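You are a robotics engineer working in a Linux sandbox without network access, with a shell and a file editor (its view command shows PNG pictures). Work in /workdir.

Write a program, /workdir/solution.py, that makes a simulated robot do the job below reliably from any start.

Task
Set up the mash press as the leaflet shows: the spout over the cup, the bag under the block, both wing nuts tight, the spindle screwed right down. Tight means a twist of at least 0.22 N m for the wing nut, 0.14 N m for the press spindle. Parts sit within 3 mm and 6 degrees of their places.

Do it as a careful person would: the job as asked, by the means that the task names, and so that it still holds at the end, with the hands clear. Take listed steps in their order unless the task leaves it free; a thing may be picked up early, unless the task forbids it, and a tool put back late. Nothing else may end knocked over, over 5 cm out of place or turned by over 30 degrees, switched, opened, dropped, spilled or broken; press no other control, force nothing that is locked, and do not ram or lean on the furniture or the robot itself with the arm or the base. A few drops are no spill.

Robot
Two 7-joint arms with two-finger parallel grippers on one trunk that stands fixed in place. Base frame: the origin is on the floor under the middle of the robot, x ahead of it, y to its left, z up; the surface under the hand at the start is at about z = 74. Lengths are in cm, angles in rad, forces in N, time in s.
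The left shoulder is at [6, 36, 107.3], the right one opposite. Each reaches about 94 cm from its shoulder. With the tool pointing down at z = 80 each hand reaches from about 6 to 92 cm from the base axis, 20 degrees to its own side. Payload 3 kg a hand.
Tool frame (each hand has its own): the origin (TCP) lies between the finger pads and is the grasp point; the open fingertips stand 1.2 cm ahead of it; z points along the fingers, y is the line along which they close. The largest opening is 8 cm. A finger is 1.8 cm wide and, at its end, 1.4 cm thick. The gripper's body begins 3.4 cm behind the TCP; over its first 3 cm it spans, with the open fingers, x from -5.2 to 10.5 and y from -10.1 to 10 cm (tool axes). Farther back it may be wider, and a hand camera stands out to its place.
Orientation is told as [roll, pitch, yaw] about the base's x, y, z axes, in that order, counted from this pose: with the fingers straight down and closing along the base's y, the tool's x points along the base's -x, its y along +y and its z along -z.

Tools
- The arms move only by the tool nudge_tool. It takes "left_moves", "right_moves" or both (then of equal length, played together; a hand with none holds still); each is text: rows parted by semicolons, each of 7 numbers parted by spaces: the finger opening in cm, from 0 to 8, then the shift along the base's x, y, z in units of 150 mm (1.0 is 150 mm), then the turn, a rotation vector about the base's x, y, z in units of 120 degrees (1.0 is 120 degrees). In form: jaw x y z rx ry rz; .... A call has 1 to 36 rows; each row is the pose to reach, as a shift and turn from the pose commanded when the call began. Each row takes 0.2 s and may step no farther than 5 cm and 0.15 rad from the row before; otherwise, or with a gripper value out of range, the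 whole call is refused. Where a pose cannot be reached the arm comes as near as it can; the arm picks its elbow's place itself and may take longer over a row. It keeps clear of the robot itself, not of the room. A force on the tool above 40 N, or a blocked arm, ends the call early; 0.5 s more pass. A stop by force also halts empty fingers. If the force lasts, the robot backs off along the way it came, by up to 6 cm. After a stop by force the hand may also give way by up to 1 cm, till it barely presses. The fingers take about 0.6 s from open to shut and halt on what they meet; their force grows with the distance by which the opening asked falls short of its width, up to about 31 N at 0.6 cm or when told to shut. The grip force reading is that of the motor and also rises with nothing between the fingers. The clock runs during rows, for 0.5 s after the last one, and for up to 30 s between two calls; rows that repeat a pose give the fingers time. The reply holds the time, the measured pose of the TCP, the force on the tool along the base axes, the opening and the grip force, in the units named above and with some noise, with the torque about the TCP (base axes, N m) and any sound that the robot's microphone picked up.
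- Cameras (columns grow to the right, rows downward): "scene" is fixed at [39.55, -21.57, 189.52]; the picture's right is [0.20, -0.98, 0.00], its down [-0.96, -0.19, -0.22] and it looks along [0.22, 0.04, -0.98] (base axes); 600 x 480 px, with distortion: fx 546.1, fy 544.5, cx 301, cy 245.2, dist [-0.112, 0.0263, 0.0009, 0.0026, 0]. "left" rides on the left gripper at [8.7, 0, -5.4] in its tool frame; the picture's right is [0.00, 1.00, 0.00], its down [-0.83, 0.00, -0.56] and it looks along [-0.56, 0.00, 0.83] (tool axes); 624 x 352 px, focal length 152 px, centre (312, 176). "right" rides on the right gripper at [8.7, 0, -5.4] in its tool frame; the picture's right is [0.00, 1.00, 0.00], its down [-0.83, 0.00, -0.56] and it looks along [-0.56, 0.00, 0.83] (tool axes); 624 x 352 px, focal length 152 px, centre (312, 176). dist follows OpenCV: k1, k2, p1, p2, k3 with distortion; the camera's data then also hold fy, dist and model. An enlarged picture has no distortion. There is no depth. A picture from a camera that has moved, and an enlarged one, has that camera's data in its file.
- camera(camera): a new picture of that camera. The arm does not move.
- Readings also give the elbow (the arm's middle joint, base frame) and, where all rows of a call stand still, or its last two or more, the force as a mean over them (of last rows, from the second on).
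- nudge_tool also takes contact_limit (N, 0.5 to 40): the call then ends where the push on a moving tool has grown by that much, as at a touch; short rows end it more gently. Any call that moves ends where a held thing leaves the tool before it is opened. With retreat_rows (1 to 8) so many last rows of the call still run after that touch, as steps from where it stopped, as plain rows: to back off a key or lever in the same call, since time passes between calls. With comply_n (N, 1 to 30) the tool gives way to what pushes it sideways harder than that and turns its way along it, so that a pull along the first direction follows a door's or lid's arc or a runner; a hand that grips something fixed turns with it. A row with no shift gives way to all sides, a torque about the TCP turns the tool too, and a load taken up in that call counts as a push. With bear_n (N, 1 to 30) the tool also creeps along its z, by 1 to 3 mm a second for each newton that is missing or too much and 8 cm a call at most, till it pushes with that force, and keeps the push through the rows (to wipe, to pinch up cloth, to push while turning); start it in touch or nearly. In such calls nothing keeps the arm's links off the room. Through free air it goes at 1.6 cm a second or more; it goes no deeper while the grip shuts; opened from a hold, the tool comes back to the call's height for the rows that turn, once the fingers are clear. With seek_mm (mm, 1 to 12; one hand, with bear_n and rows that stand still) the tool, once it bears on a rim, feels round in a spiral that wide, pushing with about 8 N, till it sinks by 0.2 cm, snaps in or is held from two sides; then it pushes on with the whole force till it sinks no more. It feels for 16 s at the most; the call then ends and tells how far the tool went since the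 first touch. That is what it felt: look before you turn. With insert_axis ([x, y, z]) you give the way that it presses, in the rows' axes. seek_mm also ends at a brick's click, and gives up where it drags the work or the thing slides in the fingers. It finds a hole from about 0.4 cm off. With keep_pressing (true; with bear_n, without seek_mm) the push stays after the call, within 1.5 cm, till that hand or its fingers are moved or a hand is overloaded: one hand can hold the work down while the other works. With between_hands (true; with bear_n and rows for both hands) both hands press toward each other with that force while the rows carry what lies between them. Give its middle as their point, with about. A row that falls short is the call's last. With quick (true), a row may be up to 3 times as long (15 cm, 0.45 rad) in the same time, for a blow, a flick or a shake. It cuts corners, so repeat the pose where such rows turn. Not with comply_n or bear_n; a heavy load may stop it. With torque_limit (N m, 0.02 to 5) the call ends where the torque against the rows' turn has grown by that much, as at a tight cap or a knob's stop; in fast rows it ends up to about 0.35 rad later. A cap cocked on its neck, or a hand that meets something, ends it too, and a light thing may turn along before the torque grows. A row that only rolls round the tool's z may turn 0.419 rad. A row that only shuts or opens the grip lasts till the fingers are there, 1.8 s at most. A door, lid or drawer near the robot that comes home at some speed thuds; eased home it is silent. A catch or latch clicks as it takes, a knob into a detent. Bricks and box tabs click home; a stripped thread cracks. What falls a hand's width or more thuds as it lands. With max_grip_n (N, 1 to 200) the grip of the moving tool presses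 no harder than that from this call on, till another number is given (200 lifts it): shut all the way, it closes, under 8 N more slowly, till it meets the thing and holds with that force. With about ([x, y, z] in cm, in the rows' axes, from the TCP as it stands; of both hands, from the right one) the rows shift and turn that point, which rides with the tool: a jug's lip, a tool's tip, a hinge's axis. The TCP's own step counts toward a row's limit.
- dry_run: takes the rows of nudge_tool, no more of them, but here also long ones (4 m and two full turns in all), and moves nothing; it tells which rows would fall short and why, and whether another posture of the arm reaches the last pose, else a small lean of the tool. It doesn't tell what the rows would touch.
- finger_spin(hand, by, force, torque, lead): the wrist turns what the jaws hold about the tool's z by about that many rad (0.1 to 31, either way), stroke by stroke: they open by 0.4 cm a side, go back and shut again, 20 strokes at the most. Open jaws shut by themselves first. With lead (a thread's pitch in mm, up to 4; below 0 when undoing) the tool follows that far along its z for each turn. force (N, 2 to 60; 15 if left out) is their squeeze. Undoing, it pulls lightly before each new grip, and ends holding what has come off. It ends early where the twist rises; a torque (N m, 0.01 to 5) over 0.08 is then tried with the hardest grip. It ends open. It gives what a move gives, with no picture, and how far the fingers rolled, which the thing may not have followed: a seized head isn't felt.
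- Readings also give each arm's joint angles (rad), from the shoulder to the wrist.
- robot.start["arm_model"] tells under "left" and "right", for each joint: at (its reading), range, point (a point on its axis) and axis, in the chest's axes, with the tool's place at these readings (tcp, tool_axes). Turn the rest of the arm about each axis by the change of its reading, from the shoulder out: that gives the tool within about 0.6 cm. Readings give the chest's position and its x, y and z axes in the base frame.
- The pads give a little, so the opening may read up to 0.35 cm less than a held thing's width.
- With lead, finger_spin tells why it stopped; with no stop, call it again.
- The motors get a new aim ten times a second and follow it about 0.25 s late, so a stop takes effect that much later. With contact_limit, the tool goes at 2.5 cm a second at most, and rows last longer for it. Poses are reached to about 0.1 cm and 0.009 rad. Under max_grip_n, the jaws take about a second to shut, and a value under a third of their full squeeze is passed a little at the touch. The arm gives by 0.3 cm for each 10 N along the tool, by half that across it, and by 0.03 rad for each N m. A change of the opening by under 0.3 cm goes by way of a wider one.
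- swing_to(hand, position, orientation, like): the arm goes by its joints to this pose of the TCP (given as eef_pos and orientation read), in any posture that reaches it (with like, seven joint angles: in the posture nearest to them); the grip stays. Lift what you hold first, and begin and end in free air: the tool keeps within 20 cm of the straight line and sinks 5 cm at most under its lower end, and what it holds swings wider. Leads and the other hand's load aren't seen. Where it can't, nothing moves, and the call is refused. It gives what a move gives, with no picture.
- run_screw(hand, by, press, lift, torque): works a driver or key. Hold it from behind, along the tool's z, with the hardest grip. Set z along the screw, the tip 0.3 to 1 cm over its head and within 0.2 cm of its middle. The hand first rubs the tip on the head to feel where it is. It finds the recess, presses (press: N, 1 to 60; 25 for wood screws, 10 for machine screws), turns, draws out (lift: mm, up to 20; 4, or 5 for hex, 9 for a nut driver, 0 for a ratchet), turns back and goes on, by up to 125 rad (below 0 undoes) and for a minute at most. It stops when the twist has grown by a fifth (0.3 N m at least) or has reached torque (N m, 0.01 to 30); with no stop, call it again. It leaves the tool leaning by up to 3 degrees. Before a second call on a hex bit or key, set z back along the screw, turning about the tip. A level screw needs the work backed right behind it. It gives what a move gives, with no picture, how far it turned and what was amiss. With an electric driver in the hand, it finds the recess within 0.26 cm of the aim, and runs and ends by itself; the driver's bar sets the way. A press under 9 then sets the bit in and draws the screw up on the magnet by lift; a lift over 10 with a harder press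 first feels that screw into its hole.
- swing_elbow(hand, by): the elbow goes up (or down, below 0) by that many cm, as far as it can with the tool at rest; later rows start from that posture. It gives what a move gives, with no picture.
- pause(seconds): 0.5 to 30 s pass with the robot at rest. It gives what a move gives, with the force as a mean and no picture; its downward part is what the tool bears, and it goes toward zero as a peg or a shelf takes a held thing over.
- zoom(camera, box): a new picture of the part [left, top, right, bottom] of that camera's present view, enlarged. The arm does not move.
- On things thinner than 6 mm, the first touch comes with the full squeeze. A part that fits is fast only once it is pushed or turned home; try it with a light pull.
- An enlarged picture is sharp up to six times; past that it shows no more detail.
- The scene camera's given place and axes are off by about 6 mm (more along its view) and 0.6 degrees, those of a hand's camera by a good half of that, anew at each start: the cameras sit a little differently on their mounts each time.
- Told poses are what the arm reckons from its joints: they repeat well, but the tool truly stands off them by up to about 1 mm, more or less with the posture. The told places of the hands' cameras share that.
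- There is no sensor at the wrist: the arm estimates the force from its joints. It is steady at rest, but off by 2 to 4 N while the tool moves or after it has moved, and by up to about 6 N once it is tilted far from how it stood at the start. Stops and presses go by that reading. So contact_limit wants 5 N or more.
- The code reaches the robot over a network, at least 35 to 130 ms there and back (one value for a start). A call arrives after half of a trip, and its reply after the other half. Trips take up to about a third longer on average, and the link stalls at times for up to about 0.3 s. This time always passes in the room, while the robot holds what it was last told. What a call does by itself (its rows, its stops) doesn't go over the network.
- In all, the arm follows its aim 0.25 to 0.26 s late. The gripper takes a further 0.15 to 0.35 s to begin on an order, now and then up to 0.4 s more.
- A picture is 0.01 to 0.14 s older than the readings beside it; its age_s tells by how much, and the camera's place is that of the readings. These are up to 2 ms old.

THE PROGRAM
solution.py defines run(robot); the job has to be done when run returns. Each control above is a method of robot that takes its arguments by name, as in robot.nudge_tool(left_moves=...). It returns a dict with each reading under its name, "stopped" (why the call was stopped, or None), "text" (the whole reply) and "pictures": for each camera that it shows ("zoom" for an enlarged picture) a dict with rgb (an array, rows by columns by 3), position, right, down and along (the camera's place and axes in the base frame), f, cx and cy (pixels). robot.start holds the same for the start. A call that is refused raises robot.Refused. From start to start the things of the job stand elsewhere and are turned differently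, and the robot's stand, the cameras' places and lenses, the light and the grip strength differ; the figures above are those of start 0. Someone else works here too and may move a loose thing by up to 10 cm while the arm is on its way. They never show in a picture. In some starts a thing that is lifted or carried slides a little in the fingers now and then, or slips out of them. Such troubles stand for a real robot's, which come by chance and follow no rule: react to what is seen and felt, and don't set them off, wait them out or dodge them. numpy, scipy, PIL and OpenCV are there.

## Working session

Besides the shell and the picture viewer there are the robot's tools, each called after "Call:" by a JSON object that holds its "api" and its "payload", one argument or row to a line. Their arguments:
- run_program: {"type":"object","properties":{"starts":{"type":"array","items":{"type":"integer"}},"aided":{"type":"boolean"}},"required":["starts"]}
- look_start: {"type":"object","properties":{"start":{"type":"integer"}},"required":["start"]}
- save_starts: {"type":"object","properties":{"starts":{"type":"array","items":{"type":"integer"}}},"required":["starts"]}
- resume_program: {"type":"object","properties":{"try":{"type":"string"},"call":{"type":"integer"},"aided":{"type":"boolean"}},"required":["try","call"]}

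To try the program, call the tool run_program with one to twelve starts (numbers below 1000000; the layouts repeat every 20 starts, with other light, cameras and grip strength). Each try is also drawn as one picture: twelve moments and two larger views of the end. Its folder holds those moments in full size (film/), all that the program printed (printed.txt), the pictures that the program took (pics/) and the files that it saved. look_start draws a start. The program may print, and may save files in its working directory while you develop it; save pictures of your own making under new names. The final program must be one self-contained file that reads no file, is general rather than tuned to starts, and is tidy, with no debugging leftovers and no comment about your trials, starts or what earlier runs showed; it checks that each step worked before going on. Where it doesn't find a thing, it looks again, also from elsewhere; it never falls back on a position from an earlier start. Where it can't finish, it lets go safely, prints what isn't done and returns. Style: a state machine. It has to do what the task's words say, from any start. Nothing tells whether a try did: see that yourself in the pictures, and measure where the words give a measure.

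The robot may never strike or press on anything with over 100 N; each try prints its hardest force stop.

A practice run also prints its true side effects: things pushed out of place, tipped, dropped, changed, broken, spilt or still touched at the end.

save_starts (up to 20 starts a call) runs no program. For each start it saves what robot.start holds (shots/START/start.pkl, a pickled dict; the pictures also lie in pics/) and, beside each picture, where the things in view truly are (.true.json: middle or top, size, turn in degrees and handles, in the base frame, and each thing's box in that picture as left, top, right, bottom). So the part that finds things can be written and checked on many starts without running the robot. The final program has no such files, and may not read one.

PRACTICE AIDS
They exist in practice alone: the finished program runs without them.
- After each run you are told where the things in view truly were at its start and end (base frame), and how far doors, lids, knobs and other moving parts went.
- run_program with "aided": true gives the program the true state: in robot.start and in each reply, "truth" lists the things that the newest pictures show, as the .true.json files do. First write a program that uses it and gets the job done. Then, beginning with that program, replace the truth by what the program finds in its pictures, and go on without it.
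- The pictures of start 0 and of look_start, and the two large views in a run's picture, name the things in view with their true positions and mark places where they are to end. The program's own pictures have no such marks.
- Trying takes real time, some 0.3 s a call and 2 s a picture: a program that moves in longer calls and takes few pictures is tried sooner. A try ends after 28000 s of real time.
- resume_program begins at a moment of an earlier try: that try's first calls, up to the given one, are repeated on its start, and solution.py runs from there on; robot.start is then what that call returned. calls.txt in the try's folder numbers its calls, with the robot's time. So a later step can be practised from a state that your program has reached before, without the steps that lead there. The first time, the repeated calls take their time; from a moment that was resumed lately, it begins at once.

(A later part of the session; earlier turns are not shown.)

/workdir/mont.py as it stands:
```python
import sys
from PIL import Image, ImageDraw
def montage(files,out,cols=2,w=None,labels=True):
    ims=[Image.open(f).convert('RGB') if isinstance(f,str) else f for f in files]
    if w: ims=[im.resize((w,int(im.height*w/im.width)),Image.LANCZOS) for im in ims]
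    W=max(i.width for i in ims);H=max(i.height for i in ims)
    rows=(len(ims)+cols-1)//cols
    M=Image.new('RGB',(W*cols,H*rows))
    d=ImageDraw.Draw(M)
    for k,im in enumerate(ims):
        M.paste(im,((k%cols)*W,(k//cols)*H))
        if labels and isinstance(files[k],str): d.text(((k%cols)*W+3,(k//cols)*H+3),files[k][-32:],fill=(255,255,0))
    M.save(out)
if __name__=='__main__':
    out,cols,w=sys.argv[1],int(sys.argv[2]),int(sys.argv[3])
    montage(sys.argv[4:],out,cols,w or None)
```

```bash
cd /workdir && cat devlib.py | head -120; cat t_slid.py
```

```text
import pickle,glob,time,sys,os,types
from PIL import Image, ImageDraw
from mont import montage
for f in sorted(glob.glob('/workdir/src/*.py')): exec(compile(open(f).read(),f,'exec'))
np.set_printoptions(precision=2,suppress=True,linewidth=170)
STARTS=list(range(20))
def true_pose(t):
    n=t['name']; x,y,z=t['centre']; a=np.radians(t['yaw'])
    if n=='drip cup': return 'cup',yawed(0,x,y,z-1.8)
    if n=='perforated barrel': return 'barrel',yawed(0,x,y,z-3.3)
    if n=='cassava mash bag': return 'bag',yawed(a,x,y,z-2.6)
    if n=='pressing block': return 'block',yawed(0,x,y,z-1.8)
    if n=='cross beam': return 'beam',yawed(a-PI/2,x,y,z-1.4)
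    if n=='wing nut': return 'nut',yawed(a,x,y,z-1.2)
    if n=='drip pan': return 'pan',yawed(a+PI/2,x,y,z-1.0)@pose(1.7)
    if n=='press spindle': return 'spindle',yawed(a,x,y,z)@pose(turn=(np.radians(t['tilt']),0,0))@pose(z=-5)
    return n,yawed(a,x,y,z)
def load(run):
    L=pickle.load(open(f'/workdir/runs/{run}/log.pkl','rb'))
    H={s:types.SimpleNamespace(side=s,mount=np.eye(4),white=None) for s in('left','right')}; V=[];T={}
    for l in L:
        h=H[l['hand']]; h.tool=l['tool']; h.width=l['width']; v=View(l,h); v.log=l; V.append(v)
        for t in l.get('truth') or []: T[t['name'],tuple(t['centre'])]=true_pose(t)
    return H,V,list(T.values())
def draw(v,items,scale=1):
    im=Image.fromarray(v.rgb.astype(np.uint8)); im=im.resize((int(im.width*scale),int(im.height*scale)),Image.BICUBIC); d=ImageDraw.Draw(im)
    for kind,P,*rest in items:
        t=Trace(v,KINDS[kind] if isinstance(kind,str) else kind,P,rest[0] if rest else ())
        for u,w in (t.pixels+.5)*scale: d.rectangle((u-.5,w-.5,u+.5,w+.5),fill=(0,255,0))
    return im
def vec(P): return np.r_[P[:3,3],np.degrees(Rotation.from_matrix(P[:3,:3]).as_rotvec())]
def loadc(k):
    H,V,T=load(f'020_start{k}')
    for h in H.values(): h.white=table_grey([v for v in V if v.hand is h])
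    P,H['left'].mount,H['right'].mount=pickle.load(open(f'/workdir/tmp/cal{k}.pkl','rb'))
    return H,V,T,P
def crop(v,items,c,r,size=460):
    m=v.project(np.array(c,float)); rp=r*v.scale(np.array(c,float)); s=size/(2*rp)
    return draw(v,items,s).crop(tuple(int(x*s) for x in (*(m-rp),*(m+rp))))
def fake_link(k=0):
    st=pickle.load(open(f'/workdir/shots/{k}/start.pkl','rb'))
    return Link(types.SimpleNamespace(start=st))
def load_run(run):
    """views, snaps and hands of a dev run"""
    L=pickle.load(open(f'/workdir/runs/{run}/views.pkl','rb')); S=pickle.load(open(f'/workdir/runs/{run}/snaps.pkl','rb'))
    H={s:types.SimpleNamespace(side=s,mount=S[-1]['hands'][s][0],white=S[-1]['hands'][s][1]) for s in('left','right')}; V={}
    for l in L:
        h=H[l['side']]; h.tool=l['tool']; h.width=l['width']; t=l['told']
        v=View(dict(rgb=l['rgb'] if l['rgb'].ndim==3 else cv2.imdecode(l['rgb'],1),f=l['focal'],cx=l['centre'][0]+.5,cy=l['centre'][1]+.5,position=t[:3,3],right=t[:3,0],down=t[:3,1],along=t[:3,2]),h); v.log=l; v.n=l['n']; V[l['n']]=v
    return V,S,H
def scene_at(S,n,which=0):
    s=[s for s in S if s['n']==n][which]; sc=Scene()
    for t,d in zip(sc.things,s['things']): vars(t).update(d)
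    return sc,s
def stack(ims,cols=1):
    w=max(i.width for i in ims); h=max(i.height for i in ims); o=Image.new('RGB',(w*cols,h*-(-len(ims)//cols)))
    for k,i in enumerate(ims): o.paste(i,(k%cols*w,k//cols*h))
    return o
from devlib import *
NAMES={'cup':'drip cup','pan':'drip pan','barrel':'perforated barrel','bag':'cassava mash bag','block':'pressing block','beam':'cross beam','nut':'wing nut','spindle':'press spindle'}
MID={'cup':(0,0,1.75),'pan':(-1.7,0,1),'barrel':(0,0,3.25),'bag':(0,0,2.6),'block':(0,0,1.75),'beam':(0,0,1.4),'nut':(0,0,1.2),'spindle':(0,0,5)}
def cases(pat):
  for d in sorted(sum([glob.glob(f'runs/{p}*') for p in pat],[])):
    V,S,H=load_run(d.split('/')[1])
    for a in S:
        if a['state']=='SEAT' and a['step']['misses'] in(0,4):
            sc,s=scene_at([a],a['n']); part=sc.parts[a['part']]; v=V[min(n for n in V if n>a['n'])]; g=V[max(n for n in V if n<=[s for s in S if s['state']=='CARRY' and s['n']<a['n']][-1]['n'])]
            def true(v):
                c=carry(v.tool@a['step']['held'],np.array(MID[part.name],float)); t=min([t for t in v.log['truth'] if t['name']==NAMES[part.name]],key=lambda t:np.linalg.norm(t['centre']-c)); return t['centre']-c,t['tilt']
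            yield d[-7:],a,sc,part,g,v,true(v)[0]-v.tool[:3,:3]@g.tool[:3,:3].T@true(g)[0],true(v)[1]
if __name__=='__main__':
  for d,a,sc,part,g,v,t,tilt in cases(sys.argv[1:]):
    k=part.kind; others=sc.solids(part); mid=np.array(MID[part.name],float); held=a['step']['held']
    others0=[]
    seen0=inverse(g.tool)@refine([g],k,g.tool@held,(),0.4,IN_FINGERS,g.tool)
    p0=v.tool@seen0; old=refine([v],k,p0,others,0.4,IN_FINGERS,v.tool)
    c=[refine([v],k,pose(z=-z)@p0,others,0.25,IN_FINGERS,v.tool) for z in(0,.5,1.0)]; b=[edge_match([v],k,p,others) for p in c]
    new=c[int(np.argmax(np.array(b)-[0,.02,.04]))]; e=lambda p:carry(p,mid)-carry(p0,mid)
    if max(np.abs(t).max(),np.abs(e(old)).max(),np.abs(e(new)).max())>.17: print(d,part.name[:4],'true',t,tilt,'old',e(old),'%.0f'%np.degrees(tilt_of(old)),'new',e(new),'%.0f'%np.degrees(tilt_of(new)),np.array(b),flush=True)
```

```bash
cd /workdir && cat src/30_view.py
```

```text
# -------------------------------------------------------------------------------------- vision

# Redness, yellowness and lightness against the table's grey: usual values and their spread.
COLOURS = {
    "blue": ((-0.65, -0.40, -0.5), (0.30, 0.16, 0.9)),
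    "navy": ((-0.05, -0.22, -0.2), (0.07, 0.09, 0.6)),
    "red": ((0.90, 0.03, -0.5), (0.28, 0.12, 0.9)),
    "brass": ((0.26, 0.90, -0.3), (0.12, 0.30, 0.9)),
    "pine": ((0.20, 0.33, -0.1), (0.06, 0.09, 0.7)),
    "walnut": ((0.30, 0.17, -0.5), (0.10, 0.08, 0.6)),
    "cream": ((0.05, 0.14, 0.1), (0.04, 0.045, 0.45)),
    "white": ((0.01, 0.02, 0.35), (0.05, 0.06, 0.35)),
    "steel": ((0.00, -0.01, -0.5), (0.05, 0.06, 0.6)),
    "dark": ((0.00, -0.01, -1.3), (0.07, 0.07, 0.45)),
    "bright": ((0.02, 0.04, 0.45), (0.05, 0.08, 0.13)),
    "paper": ((0.01, 0.005, 0.42), (0.04, 0.04, 0.14)),
    "chalk": ((0.04, 0.075, 0.38), (0.035, 0.04, 0.17)),
    "clay": ((0.20, 0.18, -0.1), (0.05, 0.05, 0.5)),
}


def sample(image, pixels):
    """Values of an image between its pixels; 0 outside."""
    flat = pixels.reshape(-1, 2).astype(np.float32).clip(-1e4, 1e4)
    padded = np.resize(flat, (len(flat) // 1024 + 1, 1024, 2))
    values = cv2.remap(image, padded, None, cv2.INTER_LINEAR).reshape(-1, *image.shape[2:])
    return values[:len(flat)].reshape(*pixels.shape[:-1], *image.shape[2:])


class View:
    """One picture of a hand camera."""

    def __init__(self, picture, hand):
        self.hand, self.tool = hand, hand.tool
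        self.fingers = placed(gripper(hand.width)[:7], self.tool)
        self.rgb = picture["rgb"]
        self.focal = picture["f"]
        self.centre = np.array([picture["cx"], picture["cy"]]) - 0.5
        axes = np.array([picture[name] for name in ("right", "down", "along")]).T
        self.told = pose(*picture["position"], Rotation.from_matrix(axes).as_rotvec())

    @property
    def camera(self):
        return self.told @ self.hand.mount

    def project(self, points, camera=None):
        camera = self.camera if camera is None else camera
        local = (points - camera[:3, 3]) @ camera[:3, :3]
        return self.centre + self.focal * local[..., :2] / np.maximum(local[..., 2:], 0.01)

    def scale(self, point):
        """Pixels for each cm at that point."""
        return self.focal / max((point - self.camera[:3, 3]) @ self.camera[:3, 2], 1.0)

    def frames(self, points):
        pixels = self.project(points)
        return np.all((pixels > 3) & (pixels < np.array(self.rgb.shape[1::-1]) - 4), axis=-1)

    def sees(self, points, screens=()):
        inside = self.frames(points)
        inside[inside] = ~hidden([*screens, *self.fingers], points[inside], self.camera[:3, 3])
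        return inside

    @lru_cache(12)
    def tones(self):
        logs = np.log(cv2.GaussianBlur(np.float32(self.rgb), (0, 0), 0.8) / self.hand.white + 0.05)
        tones = logs @ np.array([[1, 0, 1 / 3], [-1, 1, 1 / 3], [0, -1, 1 / 3]])
        return np.float16(np.minimum(tones, (9.0, 9.0, 0.45)))

    @lru_cache(24)
    def likeness(self, colour):
        """How well each pixel fits the colour, from 0 to 1."""
        usual, spread = np.float32(COLOURS[colour])
        misfit = (((self.tones() - usual) / spread) ** 2).sum(axis=-1)
        return np.exp(-(misfit / 4) ** 2)

    def pierced(self):
        """How surely each pixel lies on or just beside a field of small dark holes, from 0 to 1."""
        scale = self.focal / 27
        blur = max(0.8, 0.08 * scale)
        dy, dx = np.gradient(cv2.GaussianBlur(np.log(np.float32(self.rgb).mean(axis=2) + 25), (0, 0), blur))
        (yy, xy), xx = np.gradient(dy), np.gradient(dx, axis=1)
        pits = xx + yy - np.hypot(xx - yy, 2 * xy)
        disc = cv2.getStructuringElement(cv2.MORPH_ELLIPSE, 2 * [2 * int(0.9 * scale) + 1])
        for step in (cv2.dilate, cv2.erode, cv2.erode, cv2.dilate, cv2.dilate):
            pits = step(pits, disc)
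        return np.float32(np.interp(pits / np.median(pits), (1.6, 3.2), (0.0, 1.0)))

    @lru_cache(12)
    def tinted(self, colours):
        """How well each pixel fits any of the colours, with thin gaps closed."""
        if colours == ("pierced",):
            return self.pierced()
        best = np.max([self.likeness(colour) for colour in colours], axis=0)
        return cv2.morphologyEx(best, cv2.MORPH_CLOSE, np.ones((5, 5)))

    @lru_cache(20)
    def edges(self, blur):
        """The direction and the strength of the change at each pixel."""
        rgb = np.float32(self.rgb)
        level = cv2.GaussianBlur(rgb.mean(axis=2), (0, 0), 5 * blur) + 25
        slopes = np.gradient(cv2.GaussianBlur(rgb, (0, 0), blur * 0.9), axis=(0, 1))
        dy, dx = np.array(slopes) * (blur / level)[..., None]
        return np.dstack([(dx * dx - dy * dy).mean(2), (2 * dx * dy).mean(2)])

    def contrast(self, pixels, normals, blur):
        """How strongly the picture changes across, and not along, lines with these normals."""
        tensor = sample(self.edges(round(blur * 2) / 2), pixels)
        x, y = normals[..., 0], normals[..., 1]
        return np.sqrt(np.maximum(tensor[..., 0] * (x * x - y * y) + tensor[..., 1] * 2 * x * y, 0))


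def sureness(contrast):
    return contrast ** 2 / (contrast ** 2 + 0.025 ** 2)


class Trace:
    """The outline that a thing would have in a view, and the edges found near it."""

    def __init__(self, view, kind, place, screens):
        self.view = view
        solids = placed(kind.pieces, place)
        self.scale = view.scale((place @ kind.mark.frame)[:3, 3])
        self.blur = max(1.0, 0.035 * self.scale)
        points, ways = outline(solids, view.camera[:3, 3], kind.size / 28)
        seen = view.sees(points, [*solids, *screens])
        points, ways = points[seen], ways[seen]
        self.points = carry(inverse(place), points)
        self.pixels = view.project(points)
        self.normals = unit(view.project(points + 0.01 * ways) - self.pixels)[:, ::-1] * (1, -1)

    def agreement(self, shifts=np.zeros((1, 2)), blur=1.0):
        """The share of the outline that lies on edges, for each shift of it in the picture."""
        pixels = self.pixels + shifts[:, None]
        return sureness(self.view.contrast(pixels, self.normals, blur * self.blur)).mean(axis=1)

    def slide(self, slack):
        """Shifts the whole outline by up to slack cm to where it fits best."""
        for blur in (2.0, 1.0):
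            run = spaced(-slack * self.scale, slack * self.scale, blur * self.blur)
            shifts = np.array(list(product(run, run)))
            self.pixels = self.pixels + shifts[np.argmax(self.agreement(shifts, blur))]
            slack = 2.5 * self.blur / self.scale

    def snap(self, reach):
        """Moves each point to the clearest edge within reach cm across the outline."""
        reach = max(reach * self.scale, 1.8 * self.blur)
        run = spaced(-reach, reach, self.blur / 2)
        pixels = self.pixels[:, None] + run[:, None] * self.normals[:, None]
        profile = self.view.contrast(pixels, self.normals[:, None], self.blur)
        before, middle, after = profile[:, :-2], profile[:, 1:-1], profile[:, 2:]
        merit = np.where((middle >= before) & (middle > after), middle, 0)
        best = np.argmax(merit * np.exp(-(run[1:-1] / reach) ** 2), axis=1)[:, None]
        before, middle, after, merit = (np.take_along_axis(values, best, 1)[:, 0]
                                        for values in (before, middle, after, merit))
        between = (after - before) / np.maximum(4 * middle - 2 * before - 2 * after, 1e-9)
        across = run[1:-1][best[:, 0]] + between.clip(-0.5, 0.5) * (run[1] - run[0])
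        self.pixels = self.pixels + across[:, None] * self.normals
        self.weights = sureness(merit)

    def misfit(self, place, mount):
        pixels = self.view.project(carry(place, self.points), self.view.told @ mount)
        return ((pixels - self.pixels) * self.normals).sum(axis=1) / self.blur


def traces(views, kind, place, screens):
    found = [Trace(view, kind, place, screens) for view in views]
    return [trace for trace in found if len(trace.points) >= 12]


def refine(views, kind, start, screens=(), slack=0.5, play=ON_TABLE, frame=None, mount_of=None):
    """Fits a thing's outline to the pictures and returns its pose.

    play tells how far it may shift along and turn about the axes of frame. With mount_of, the
    seat of that hand's camera is fitted along with it.
    """
    frame = pose(*start[:3, 3]) if frame is None else frame
    spread = np.r_[play, np.array([0.4, 0.4, 0.4, 0.008, 0.008, 0.008]) * bool(mount_of)]
    free = np.flatnonzero(spread)
    prior, values = 1 / spread[free] ** 2, np.zeros(12)
    if mount_of:
        values[6:] = *mount_of.mount[:3, 3], *cv2.Rodrigues(mount_of.mount[:3, :3])[0][:, 0]
    held = inverse(frame) @ start

    def place_at(values):
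        return frame @ pose(*values[:3], values[3:6]) @ held

    def misfits(values):
        place, mount = place_at(values), pose(*values[6:9], values[9:])
        return np.concatenate([
            trace.misfit(place, mount if trace.view.hand is mount_of else trace.view.hand.mount)
            for trace in found])

    for reach in (0.3, 0.2, 0.1, 0.1):
        found = traces(views, kind, place_at(values), screens)
        if not found:
            break
        for trace in found:
            if slack:
                trace.slide(slack)
            trace.snap(reach)
        slack = 0
        trust = np.concatenate([trace.weights * 60 / (len(trace.points) + 40) for trace in found])
        misfit = rest = misfits(values)
        slopes = np.array([(misfits(values + 1e-5 * np.eye(12)[k]) - misfit) / 1e-5 for k in free])
        for softness in (3.0, 1.5, 0.7):
            weighted = slopes * trust / (1 + (rest / (softness + 3 * np.median(abs(rest)))) ** 2)
            change = np.linalg.solve(weighted @ slopes.T + np.diag(prior),
                                     weighted @ misfit + prior * values[free])
            rest = misfit - change @ slopes
        values[free] -= change
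        if mount_of:
            mount_of.mount = pose(*values[6:9], values[9:])
    return place_at(values)


def colour_match(views, kind, place, screens=()):
    """The share of a thing's visible surface that has its colours, each colour counting alike."""
    points = carry(place, kind.skin)
    solids = [*placed(kind.pieces, place), *screens]
    shares = {colour: [] for colour in kind.colours if colour}
    for view in views:
        seen, pixels = view.sees(points, solids), view.project(points)
        for colour, values in shares.items():
            values.extend(sample(view.likeness(colour), pixels[seen & (kind.colours == colour)]))
    return np.mean([np.mean(values) for values in shares.values() if values] or [0.0])


def spill(views, kind, place, screens):
    """How much of a thing's marking colour shows just outside its outline."""
    points, values = carry(place, kind.halo), [0.0]
    for view in views:
        eye = view.camera[:3, 3]
        beside = ~hidden(placed(kind.marked, place), eye + 4 * (points - eye), eye)
        pixels = view.project(points[beside & view.sees(points, screens)])
        values.extend(sample(view.likeness(kind.mark.colour), pixels))
    return np.mean(values)


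def edge_match(views, kind, place, screens, slack=0.0):
    """The share of a thing's outline that lies on edges, if it may be off by slack cm."""
    shares, counts = [0.0], [1]
    for trace in traces(views, kind, place, screens):
        run = np.unique(np.linspace(-slack, slack, 5)) * trace.scale
        shares.append(trace.agreement(np.array(list(product(run, run)))).max())
        counts.append(len(trace.points))
    return np.average(shares, weights=counts)


def belief(views, kind, place, screens=()):
    """How well a thing at this place explains the pictures, from 0 to 1."""
    scene = views, kind, place, screens
    return np.sqrt(edge_match(*scene) * colour_match(*scene)) * (1 - spill(*scene))


def likeliest(views, kind, places, screens, slack):
    """The one of these rough places that suits the pictures best."""
    return max(places, key=lambda place: edge_match(views, kind, place, screens, slack)
               * (colour_match(views, kind, place, screens) + 0.3))


def by_accent(views, kind, place, screens):
    """Of the poses that look like this one, that in which the thing's accent shows best."""
    accent = kind.accent
    points, total = carry_each(place @ accent.alike, accent.points), 0.0
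    for view in views:
        tone, width = np.float32(view.tones()[..., accent.tone]), accent.width * view.scale(place[:3, 3])
        ridges = cv2.GaussianBlur(tone, (0, 0), width) - cv2.GaussianBlur(tone, (0, 0), 3 * width)
        total += np.tanh(sample(ridges, view.project(points)) / 0.08) * view.sees(points, screens)
    return place @ accent.alike[np.argmax(np.sum(total, axis=1))] if views else place


def confirmed(views, kind, place, screens):
    """The belief in a fitted pose, and that pose, put right by the thing's accent if it has one."""
    if kind.accent and kind.rests(place):
        turned = by_accent(views, kind, place, screens)
        if abs(tilt_of(turned) - tilt_of(place)) > 0.5:
            return 0.0, place
        place = refine(views, kind, turned, screens, 0.0) if kind.period else place
    return belief(views, kind, place, screens), place


CELL = 0.4
MILL_SIDE = -66.0       # the y beyond which the table holds only the mill and its parts
GRID = np.stack(np.meshgrid(np.arange(28, 102, CELL), np.arange(-104, 44, CELL), indexing="ij"), -1)


def from_above(views, colour, height, screens=()):
    """For each view: how the colour lies in the plane at that height; NaN where it is unseen."""
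    points = np.dstack([GRID, np.full(GRID.shape[:2], TABLE + height)]).reshape(-1, 3)
    maps = []
    for view in views:
        values = sample(view.likeness(colour), view.project(points))
        maps.append(np.where(view.sees(points), values, np.nan).reshape(GRID.shape[:2]))
    taken = distance(screens, points).reshape(GRID.shape[:2]) < 0.3
    return np.where(taken, np.nan, maps)


def guesses(views, kind, screens):
    """Lists of poses, one for each spot where the kind's mark shows on the table."""
    x, y, height = (kind.rest @ kind.mark.frame)[:3, 3]
    maps = from_above(views, kind.mark.colour, height, screens)
    shown = (np.nansum(maps, axis=0) + 0.03) / (np.isfinite(maps).sum(axis=0) + 0.3)
    count = int(np.linalg.norm(kind.mark.half) / CELL) + 5
    run = np.arange(-count, count + 1) * CELL
    patch = np.stack(np.meshgrid(run, run, [height], indexing="ij"), -1)[:, :, 0]
    places, merits = [yawed(yaw) @ pose(-x, -y) @ kind.rest for yaw in kind.yaws(kind.rest)], []
    for place in places:
        gap = distance(placed([kind.mark], place), patch)
        inside, around = gap < 0.1, (gap < 1.7) & (distance(placed(kind.marked, place), patch) > 0.7)
        kernel = inside / inside.sum() - 0.7 * around / around.sum()
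        merits.append(cv2.filter2D(shown, -1, kernel, borderType=cv2.BORDER_CONSTANT))
    merits = np.array(merits)
    best = merits.max(axis=0)
    peaks = (best == ndimage.maximum_filter(best, 9)) & (best > max(0.08, 0.3 * best.max()))
    lists = []
    for i, j in sorted(np.argwhere(peaks), key=lambda cell: -best[tuple(cell)]):
        taken = [solid for earlier in lists for solid in placed([kind.mark], earlier[0])]
        if len(lists) < 8 and distance(taken, np.r_[GRID[i, j], TABLE + height]) > 1.5:
            lists.append([pose(*GRID[i, j], TABLE) @ places[k] for k in np.argsort(-merits[:, i, j])
                          if merits[k, i, j] > 0.8 * best[i, j]])
    return lists


def nearest_views(views, spot, screens, count):
    return sorted((view for view in views if view.sees(spot[None], screens)[0]),
                  key=lambda view: -view.scale(spot))[:count]


def search(views, kind, screens=()):
    """Where such a thing may rest on the table, as (belief, pose) pairs."""
    for places in guesses(views, kind, screens):
        near = nearest_views(views, (places[0] @ kind.mark.frame)[:3, 3], screens, 4)
        if colour_match(near, kind, places[0], screens) < 0.15:
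            continue
        for slack in (0.45, 0.0):
            place = likeliest(near[:3], kind, places, (), slack)
            place = refine(near, kind, place, screens, slack * (1 + 0.1 * kind.size))
            shift = pose(*(place @ kind.mark.frame)[:2, 3] - (places[0] @ kind.mark.frame)[:2, 3])
            places = [place] + [shift @ other for other in places]
        yield confirmed(near, kind, place, screens)


def filling(views, kind, points, screens):
    """How surely the points are filled with the kind's tints, by those views that can tell."""
    values = np.array([sample(view.tinted(kind.tints), view.project(points)) for view in views])
    framed = np.array([view.frames(points) for view in views])
    likely = (values > 0.3).sum(axis=0) >= np.maximum(0.4 * framed.sum(axis=0), 2)
    points, values = points[likely], values[:, likely]
    twins = [solid for solid in screens if solid[0].colour in (*kind.tints, "paper")]
    for view, row in zip(views, values):
        eye = view.camera[:3, 3]
        row[~view.sees(points, screens) | hidden(twins, eye + 4 * (points - eye), eye)] = 2.0
    lowest_three = np.sort(np.vstack([values, np.full(len(points), 2.0)]), axis=0)[:3]
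    filled = np.zeros(len(likely), np.float32)
    filled[likely] = np.where(lowest_three > 1, 0.2, lowest_three).mean(axis=0) ** 2
    return filled


def lumps(views, kind, screens):
    """The middles of the largest lumps of the kind's tints that no known thing explains."""
    grid = GRID[:, GRID[0, :, 1] > MILL_SIDE][::2, ::2]
    layers = [np.dstack([grid, np.full(grid.shape[:2], z)]) for z in TABLE + np.arange(0.8, 22, 2 * CELL)]
    filled = np.array([filling(views, kind, layer.reshape(-1, 3), screens) for layer in layers])
    filled = filled.reshape(-1, *layers[0].shape[:2])
    labels, count = ndimage.label(filled > max(0.25, 0.45 * filled.max()), np.ones((3, 3, 3)))
    masses = ndimage.sum(filled ** 2, labels, range(1, count + 1))
    return [np.average(np.array(layers)[labels == k + 1], axis=0, weights=filled[labels == k + 1])
            for k in np.argsort(-masses)[:3]]


def climbs(views, kind, middle, screens):
    """Poses in which the thing fills out the lump at this middle, found by random search; one upright."""
    body = kind.skin if "red" not in kind.tints else kind.skin[kind.colours == "red"]
    centre, faces = body.mean(axis=0), ConvexHull(body).equations
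    shell = body + 0.8 * faces[np.argmax(body @ faces[:, :3].T + faces[:, 3], axis=1), :3]
    shell = shell[(shell @ faces[:, :3].T + faces[:, 3]).max(axis=1) > 0.5]
    run = np.arange(-3 - 0.7 * kind.size, 3 + 0.7 * kind.size, CELL)
    cube = middle + np.stack(np.meshgrid(run, run, run, indexing="ij"), -1).reshape(-1, 3)
    taken = (distance(screens, cube) < -0.2) | (cube[:, 2] < TABLE - 0.2)
    filled = np.zeros(len(cube))
    filled[~taken] = filling(views, kind, cube[~taken], screens)
    filled, taken = (np.float32(values).reshape(3 * [len(run)]) for values in (filled, taken))

    def mean_at(volume, places, points):
        cells = (carry_each(places, points[::len(points) // 120 + 1]) - middle - run[0]) / CELL
        return ndimage.map_coordinates(volume, cells.transpose(2, 0, 1), order=1).mean(axis=1)

    chance = np.random.default_rng(0)
    places, merits = np.array(400 * [pose(*middle - centre)]), np.full(400, -9.0)
    for stride in [9.0, *np.geomspace(1.0, 0.1, 50)]:
        moves = np.array(400 * [np.eye(4)])
        moves[:, :3, :3] = Rotation.from_rotvec(chance.normal(0, 0.3 * stride, (400, 3))).as_matrix()
        moves[:, :3, 3] = chance.normal(0, 0.6 * min(stride, 1.0), (400, 3))
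        tried = places @ pose(*centre) @ moves @ pose(*-centre)
        heights = tried[:, 2] @ np.r_[centre, 1.0] - middle[2]
        gains = (mean_at(filled, tried, body) - 0.7 * mean_at(filled, tried, shell)
                 - 2 * mean_at(taken, tried, kind.skin) - 0.04 * heights)
        places[gains > merits], merits = tried[gains > merits], np.maximum(gains, merits)
    distinct, apart = [], np.clip(0.13 * kind.size, 0.5, 0.8)
    for place in places[np.argsort(-merits)]:
        points = carry(place, kind.skin)
        if len(distinct) < 10 and all(distance(placed(kind.pieces, other), points).max() > apart
                                      for other in distinct):
            distinct.append(place)
    return distinct + [pose(*carry(distinct[0], centre) - centre)]


def fit_freely(views, kind, place, screens):
    """The belief in the pose near this one that fits best, and that pose."""
    for slack in (0.5, 0.0):
        place = by_accent(views, kind, place, screens) if kind.accent else place
        place = refine(views, kind, place, screens, slack, LOOSE, pose(*carry(place, kind.skin).mean(axis=0)))
    return belief(views, kind, place, screens), place


def hunt(views, kind, screens=(), former=None):
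    """Where such a thing may lie in any way, also on other things, as (belief, pose) pairs."""
    if former is not None:
        yield fit_freely(views, kind, former, screens)
    for middle in lumps(views, kind, screens):
        near = nearest_views(views, middle, (), 5)
        fallen = [refine(near, kind, pose(*middle[:2], TABLE) @ place, screens, 1.0) for place in kind.fallen]
        for place in climbs(near, kind, middle, screens) + fallen if len(near) > 1 else ():
            yield fit_freely(near, kind, place, screens)


def table_grey(views):
    """The colour in which a hand's camera shows the table."""
    points = np.array(list(product(range(40, 82), range(-50, 20), [TABLE])))
    return np.median(np.concatenate(
        [sample(view.rgb, view.project(points[view.sees(points)])) for view in views]), axis=0)
```

```bash
cd /workdir && sed -n 105,175p runs/048_start111/calls.txt | cut -c1-120 | awk '{printf "%s:%s:%s  ", $1,$2,$4}'; echo; cat > tmp/v1.py <<'E'
import sys
from PIL import Image, ImageDraw
run=sys.argv[1]; ns=sys.argv[3:]
ims=[Image.open(f'/workdir/runs/{run}/pics/{int(n):03d}_zoom.png').convert('RGB') for n in ns]
cols=int(sys.argv[2]); w,h=520,293
o=Image.new('RGB',(w*cols,h*-(-len(ims)//cols)))
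for k,(i,n) in enumerate(zip(ims,ns)):
    i=i.resize((w,h),Image.LANCZOS); ImageDraw.Draw(i).text((4,4),n,fill=(255,0,0)); o.paste(i,(k%cols*w,k//cols*h))
o.save('/workdir/tmp/v.png')
E
python3 tmp/v1.py 048_start111 3 130 137 140 143 147 150 158 161 164
```

```text
105:201.3:zoom  106:207.3:nudge_tool  107:207.4:zoom  108:208.5:nudge_tool  109:210.1:nudge_tool  110:213.7:nudge_tool  111:214.8:nudge_tool  112:216.0:nudge_tool  113:217.3:nudge_tool  114:217.4:zoom  115:221.0:nudge_tool  116:221.0:zoom  117:224.1:nudge_tool  118:225.8:nudge_tool  119:225.8:zoom  120:228.2:nudge_tool  121:230.7:nudge_tool  122:232.4:nudge_tool  123:232.4:zoom  124:237.7:nudge_tool  125:237.7:zoom  126:238.8:nudge_tool  127:240.4:nudge_tool  128:242.7:nudge_tool  129:244.3:pause  130:245.4:nudge_tool  131:246.6:nudge_tool  132:248.6:nudge_tool  133:248.6:zoom  134:252.2:nudge_tool  135:252.3:zoom  136:256.8:nudge_tool  137:257.8:nudge_tool  138:257.9:zoom  139:260.2:nudge_tool  140:262.7:nudge_tool  141:264.4:nudge_tool  142:264.4:zoom  143:268.9:nudge_tool  144:269.0:zoom  145:270.1:nudge_tool  146:271.6:nudge_tool  147:276.3:nudge_tool  148:277.9:pause  149:279.0:nudge_tool  150:280.1:nudge_tool  151:281.5:nudge_tool  152:281.6:zoom  153:285.2:nudge_tool  154:285.2:zoom  155:290.0:nudge_tool  156:291.5:nudge_tool  157:291.6:zoom  158:293.9:nudge_tool  159:296.5:nudge_tool  160:297.6:nudge_tool  161:297.7:zoom  162:302.0:nudge_tool  163:302.0:zoom  164:303.2:nudge_tool  165:304.8:nudge_tool  166:307.1:nudge_tool  167:308.6:pause  168:309.8:nudge_tool  169:310.9:nudge_tool  170:313.1:nudge_tool  171:314.1:nudge_tool  172:314.1:zoom  173:317.7:nudge_tool  174:317.8:zoom  175:321.5:nudge_tool  
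```

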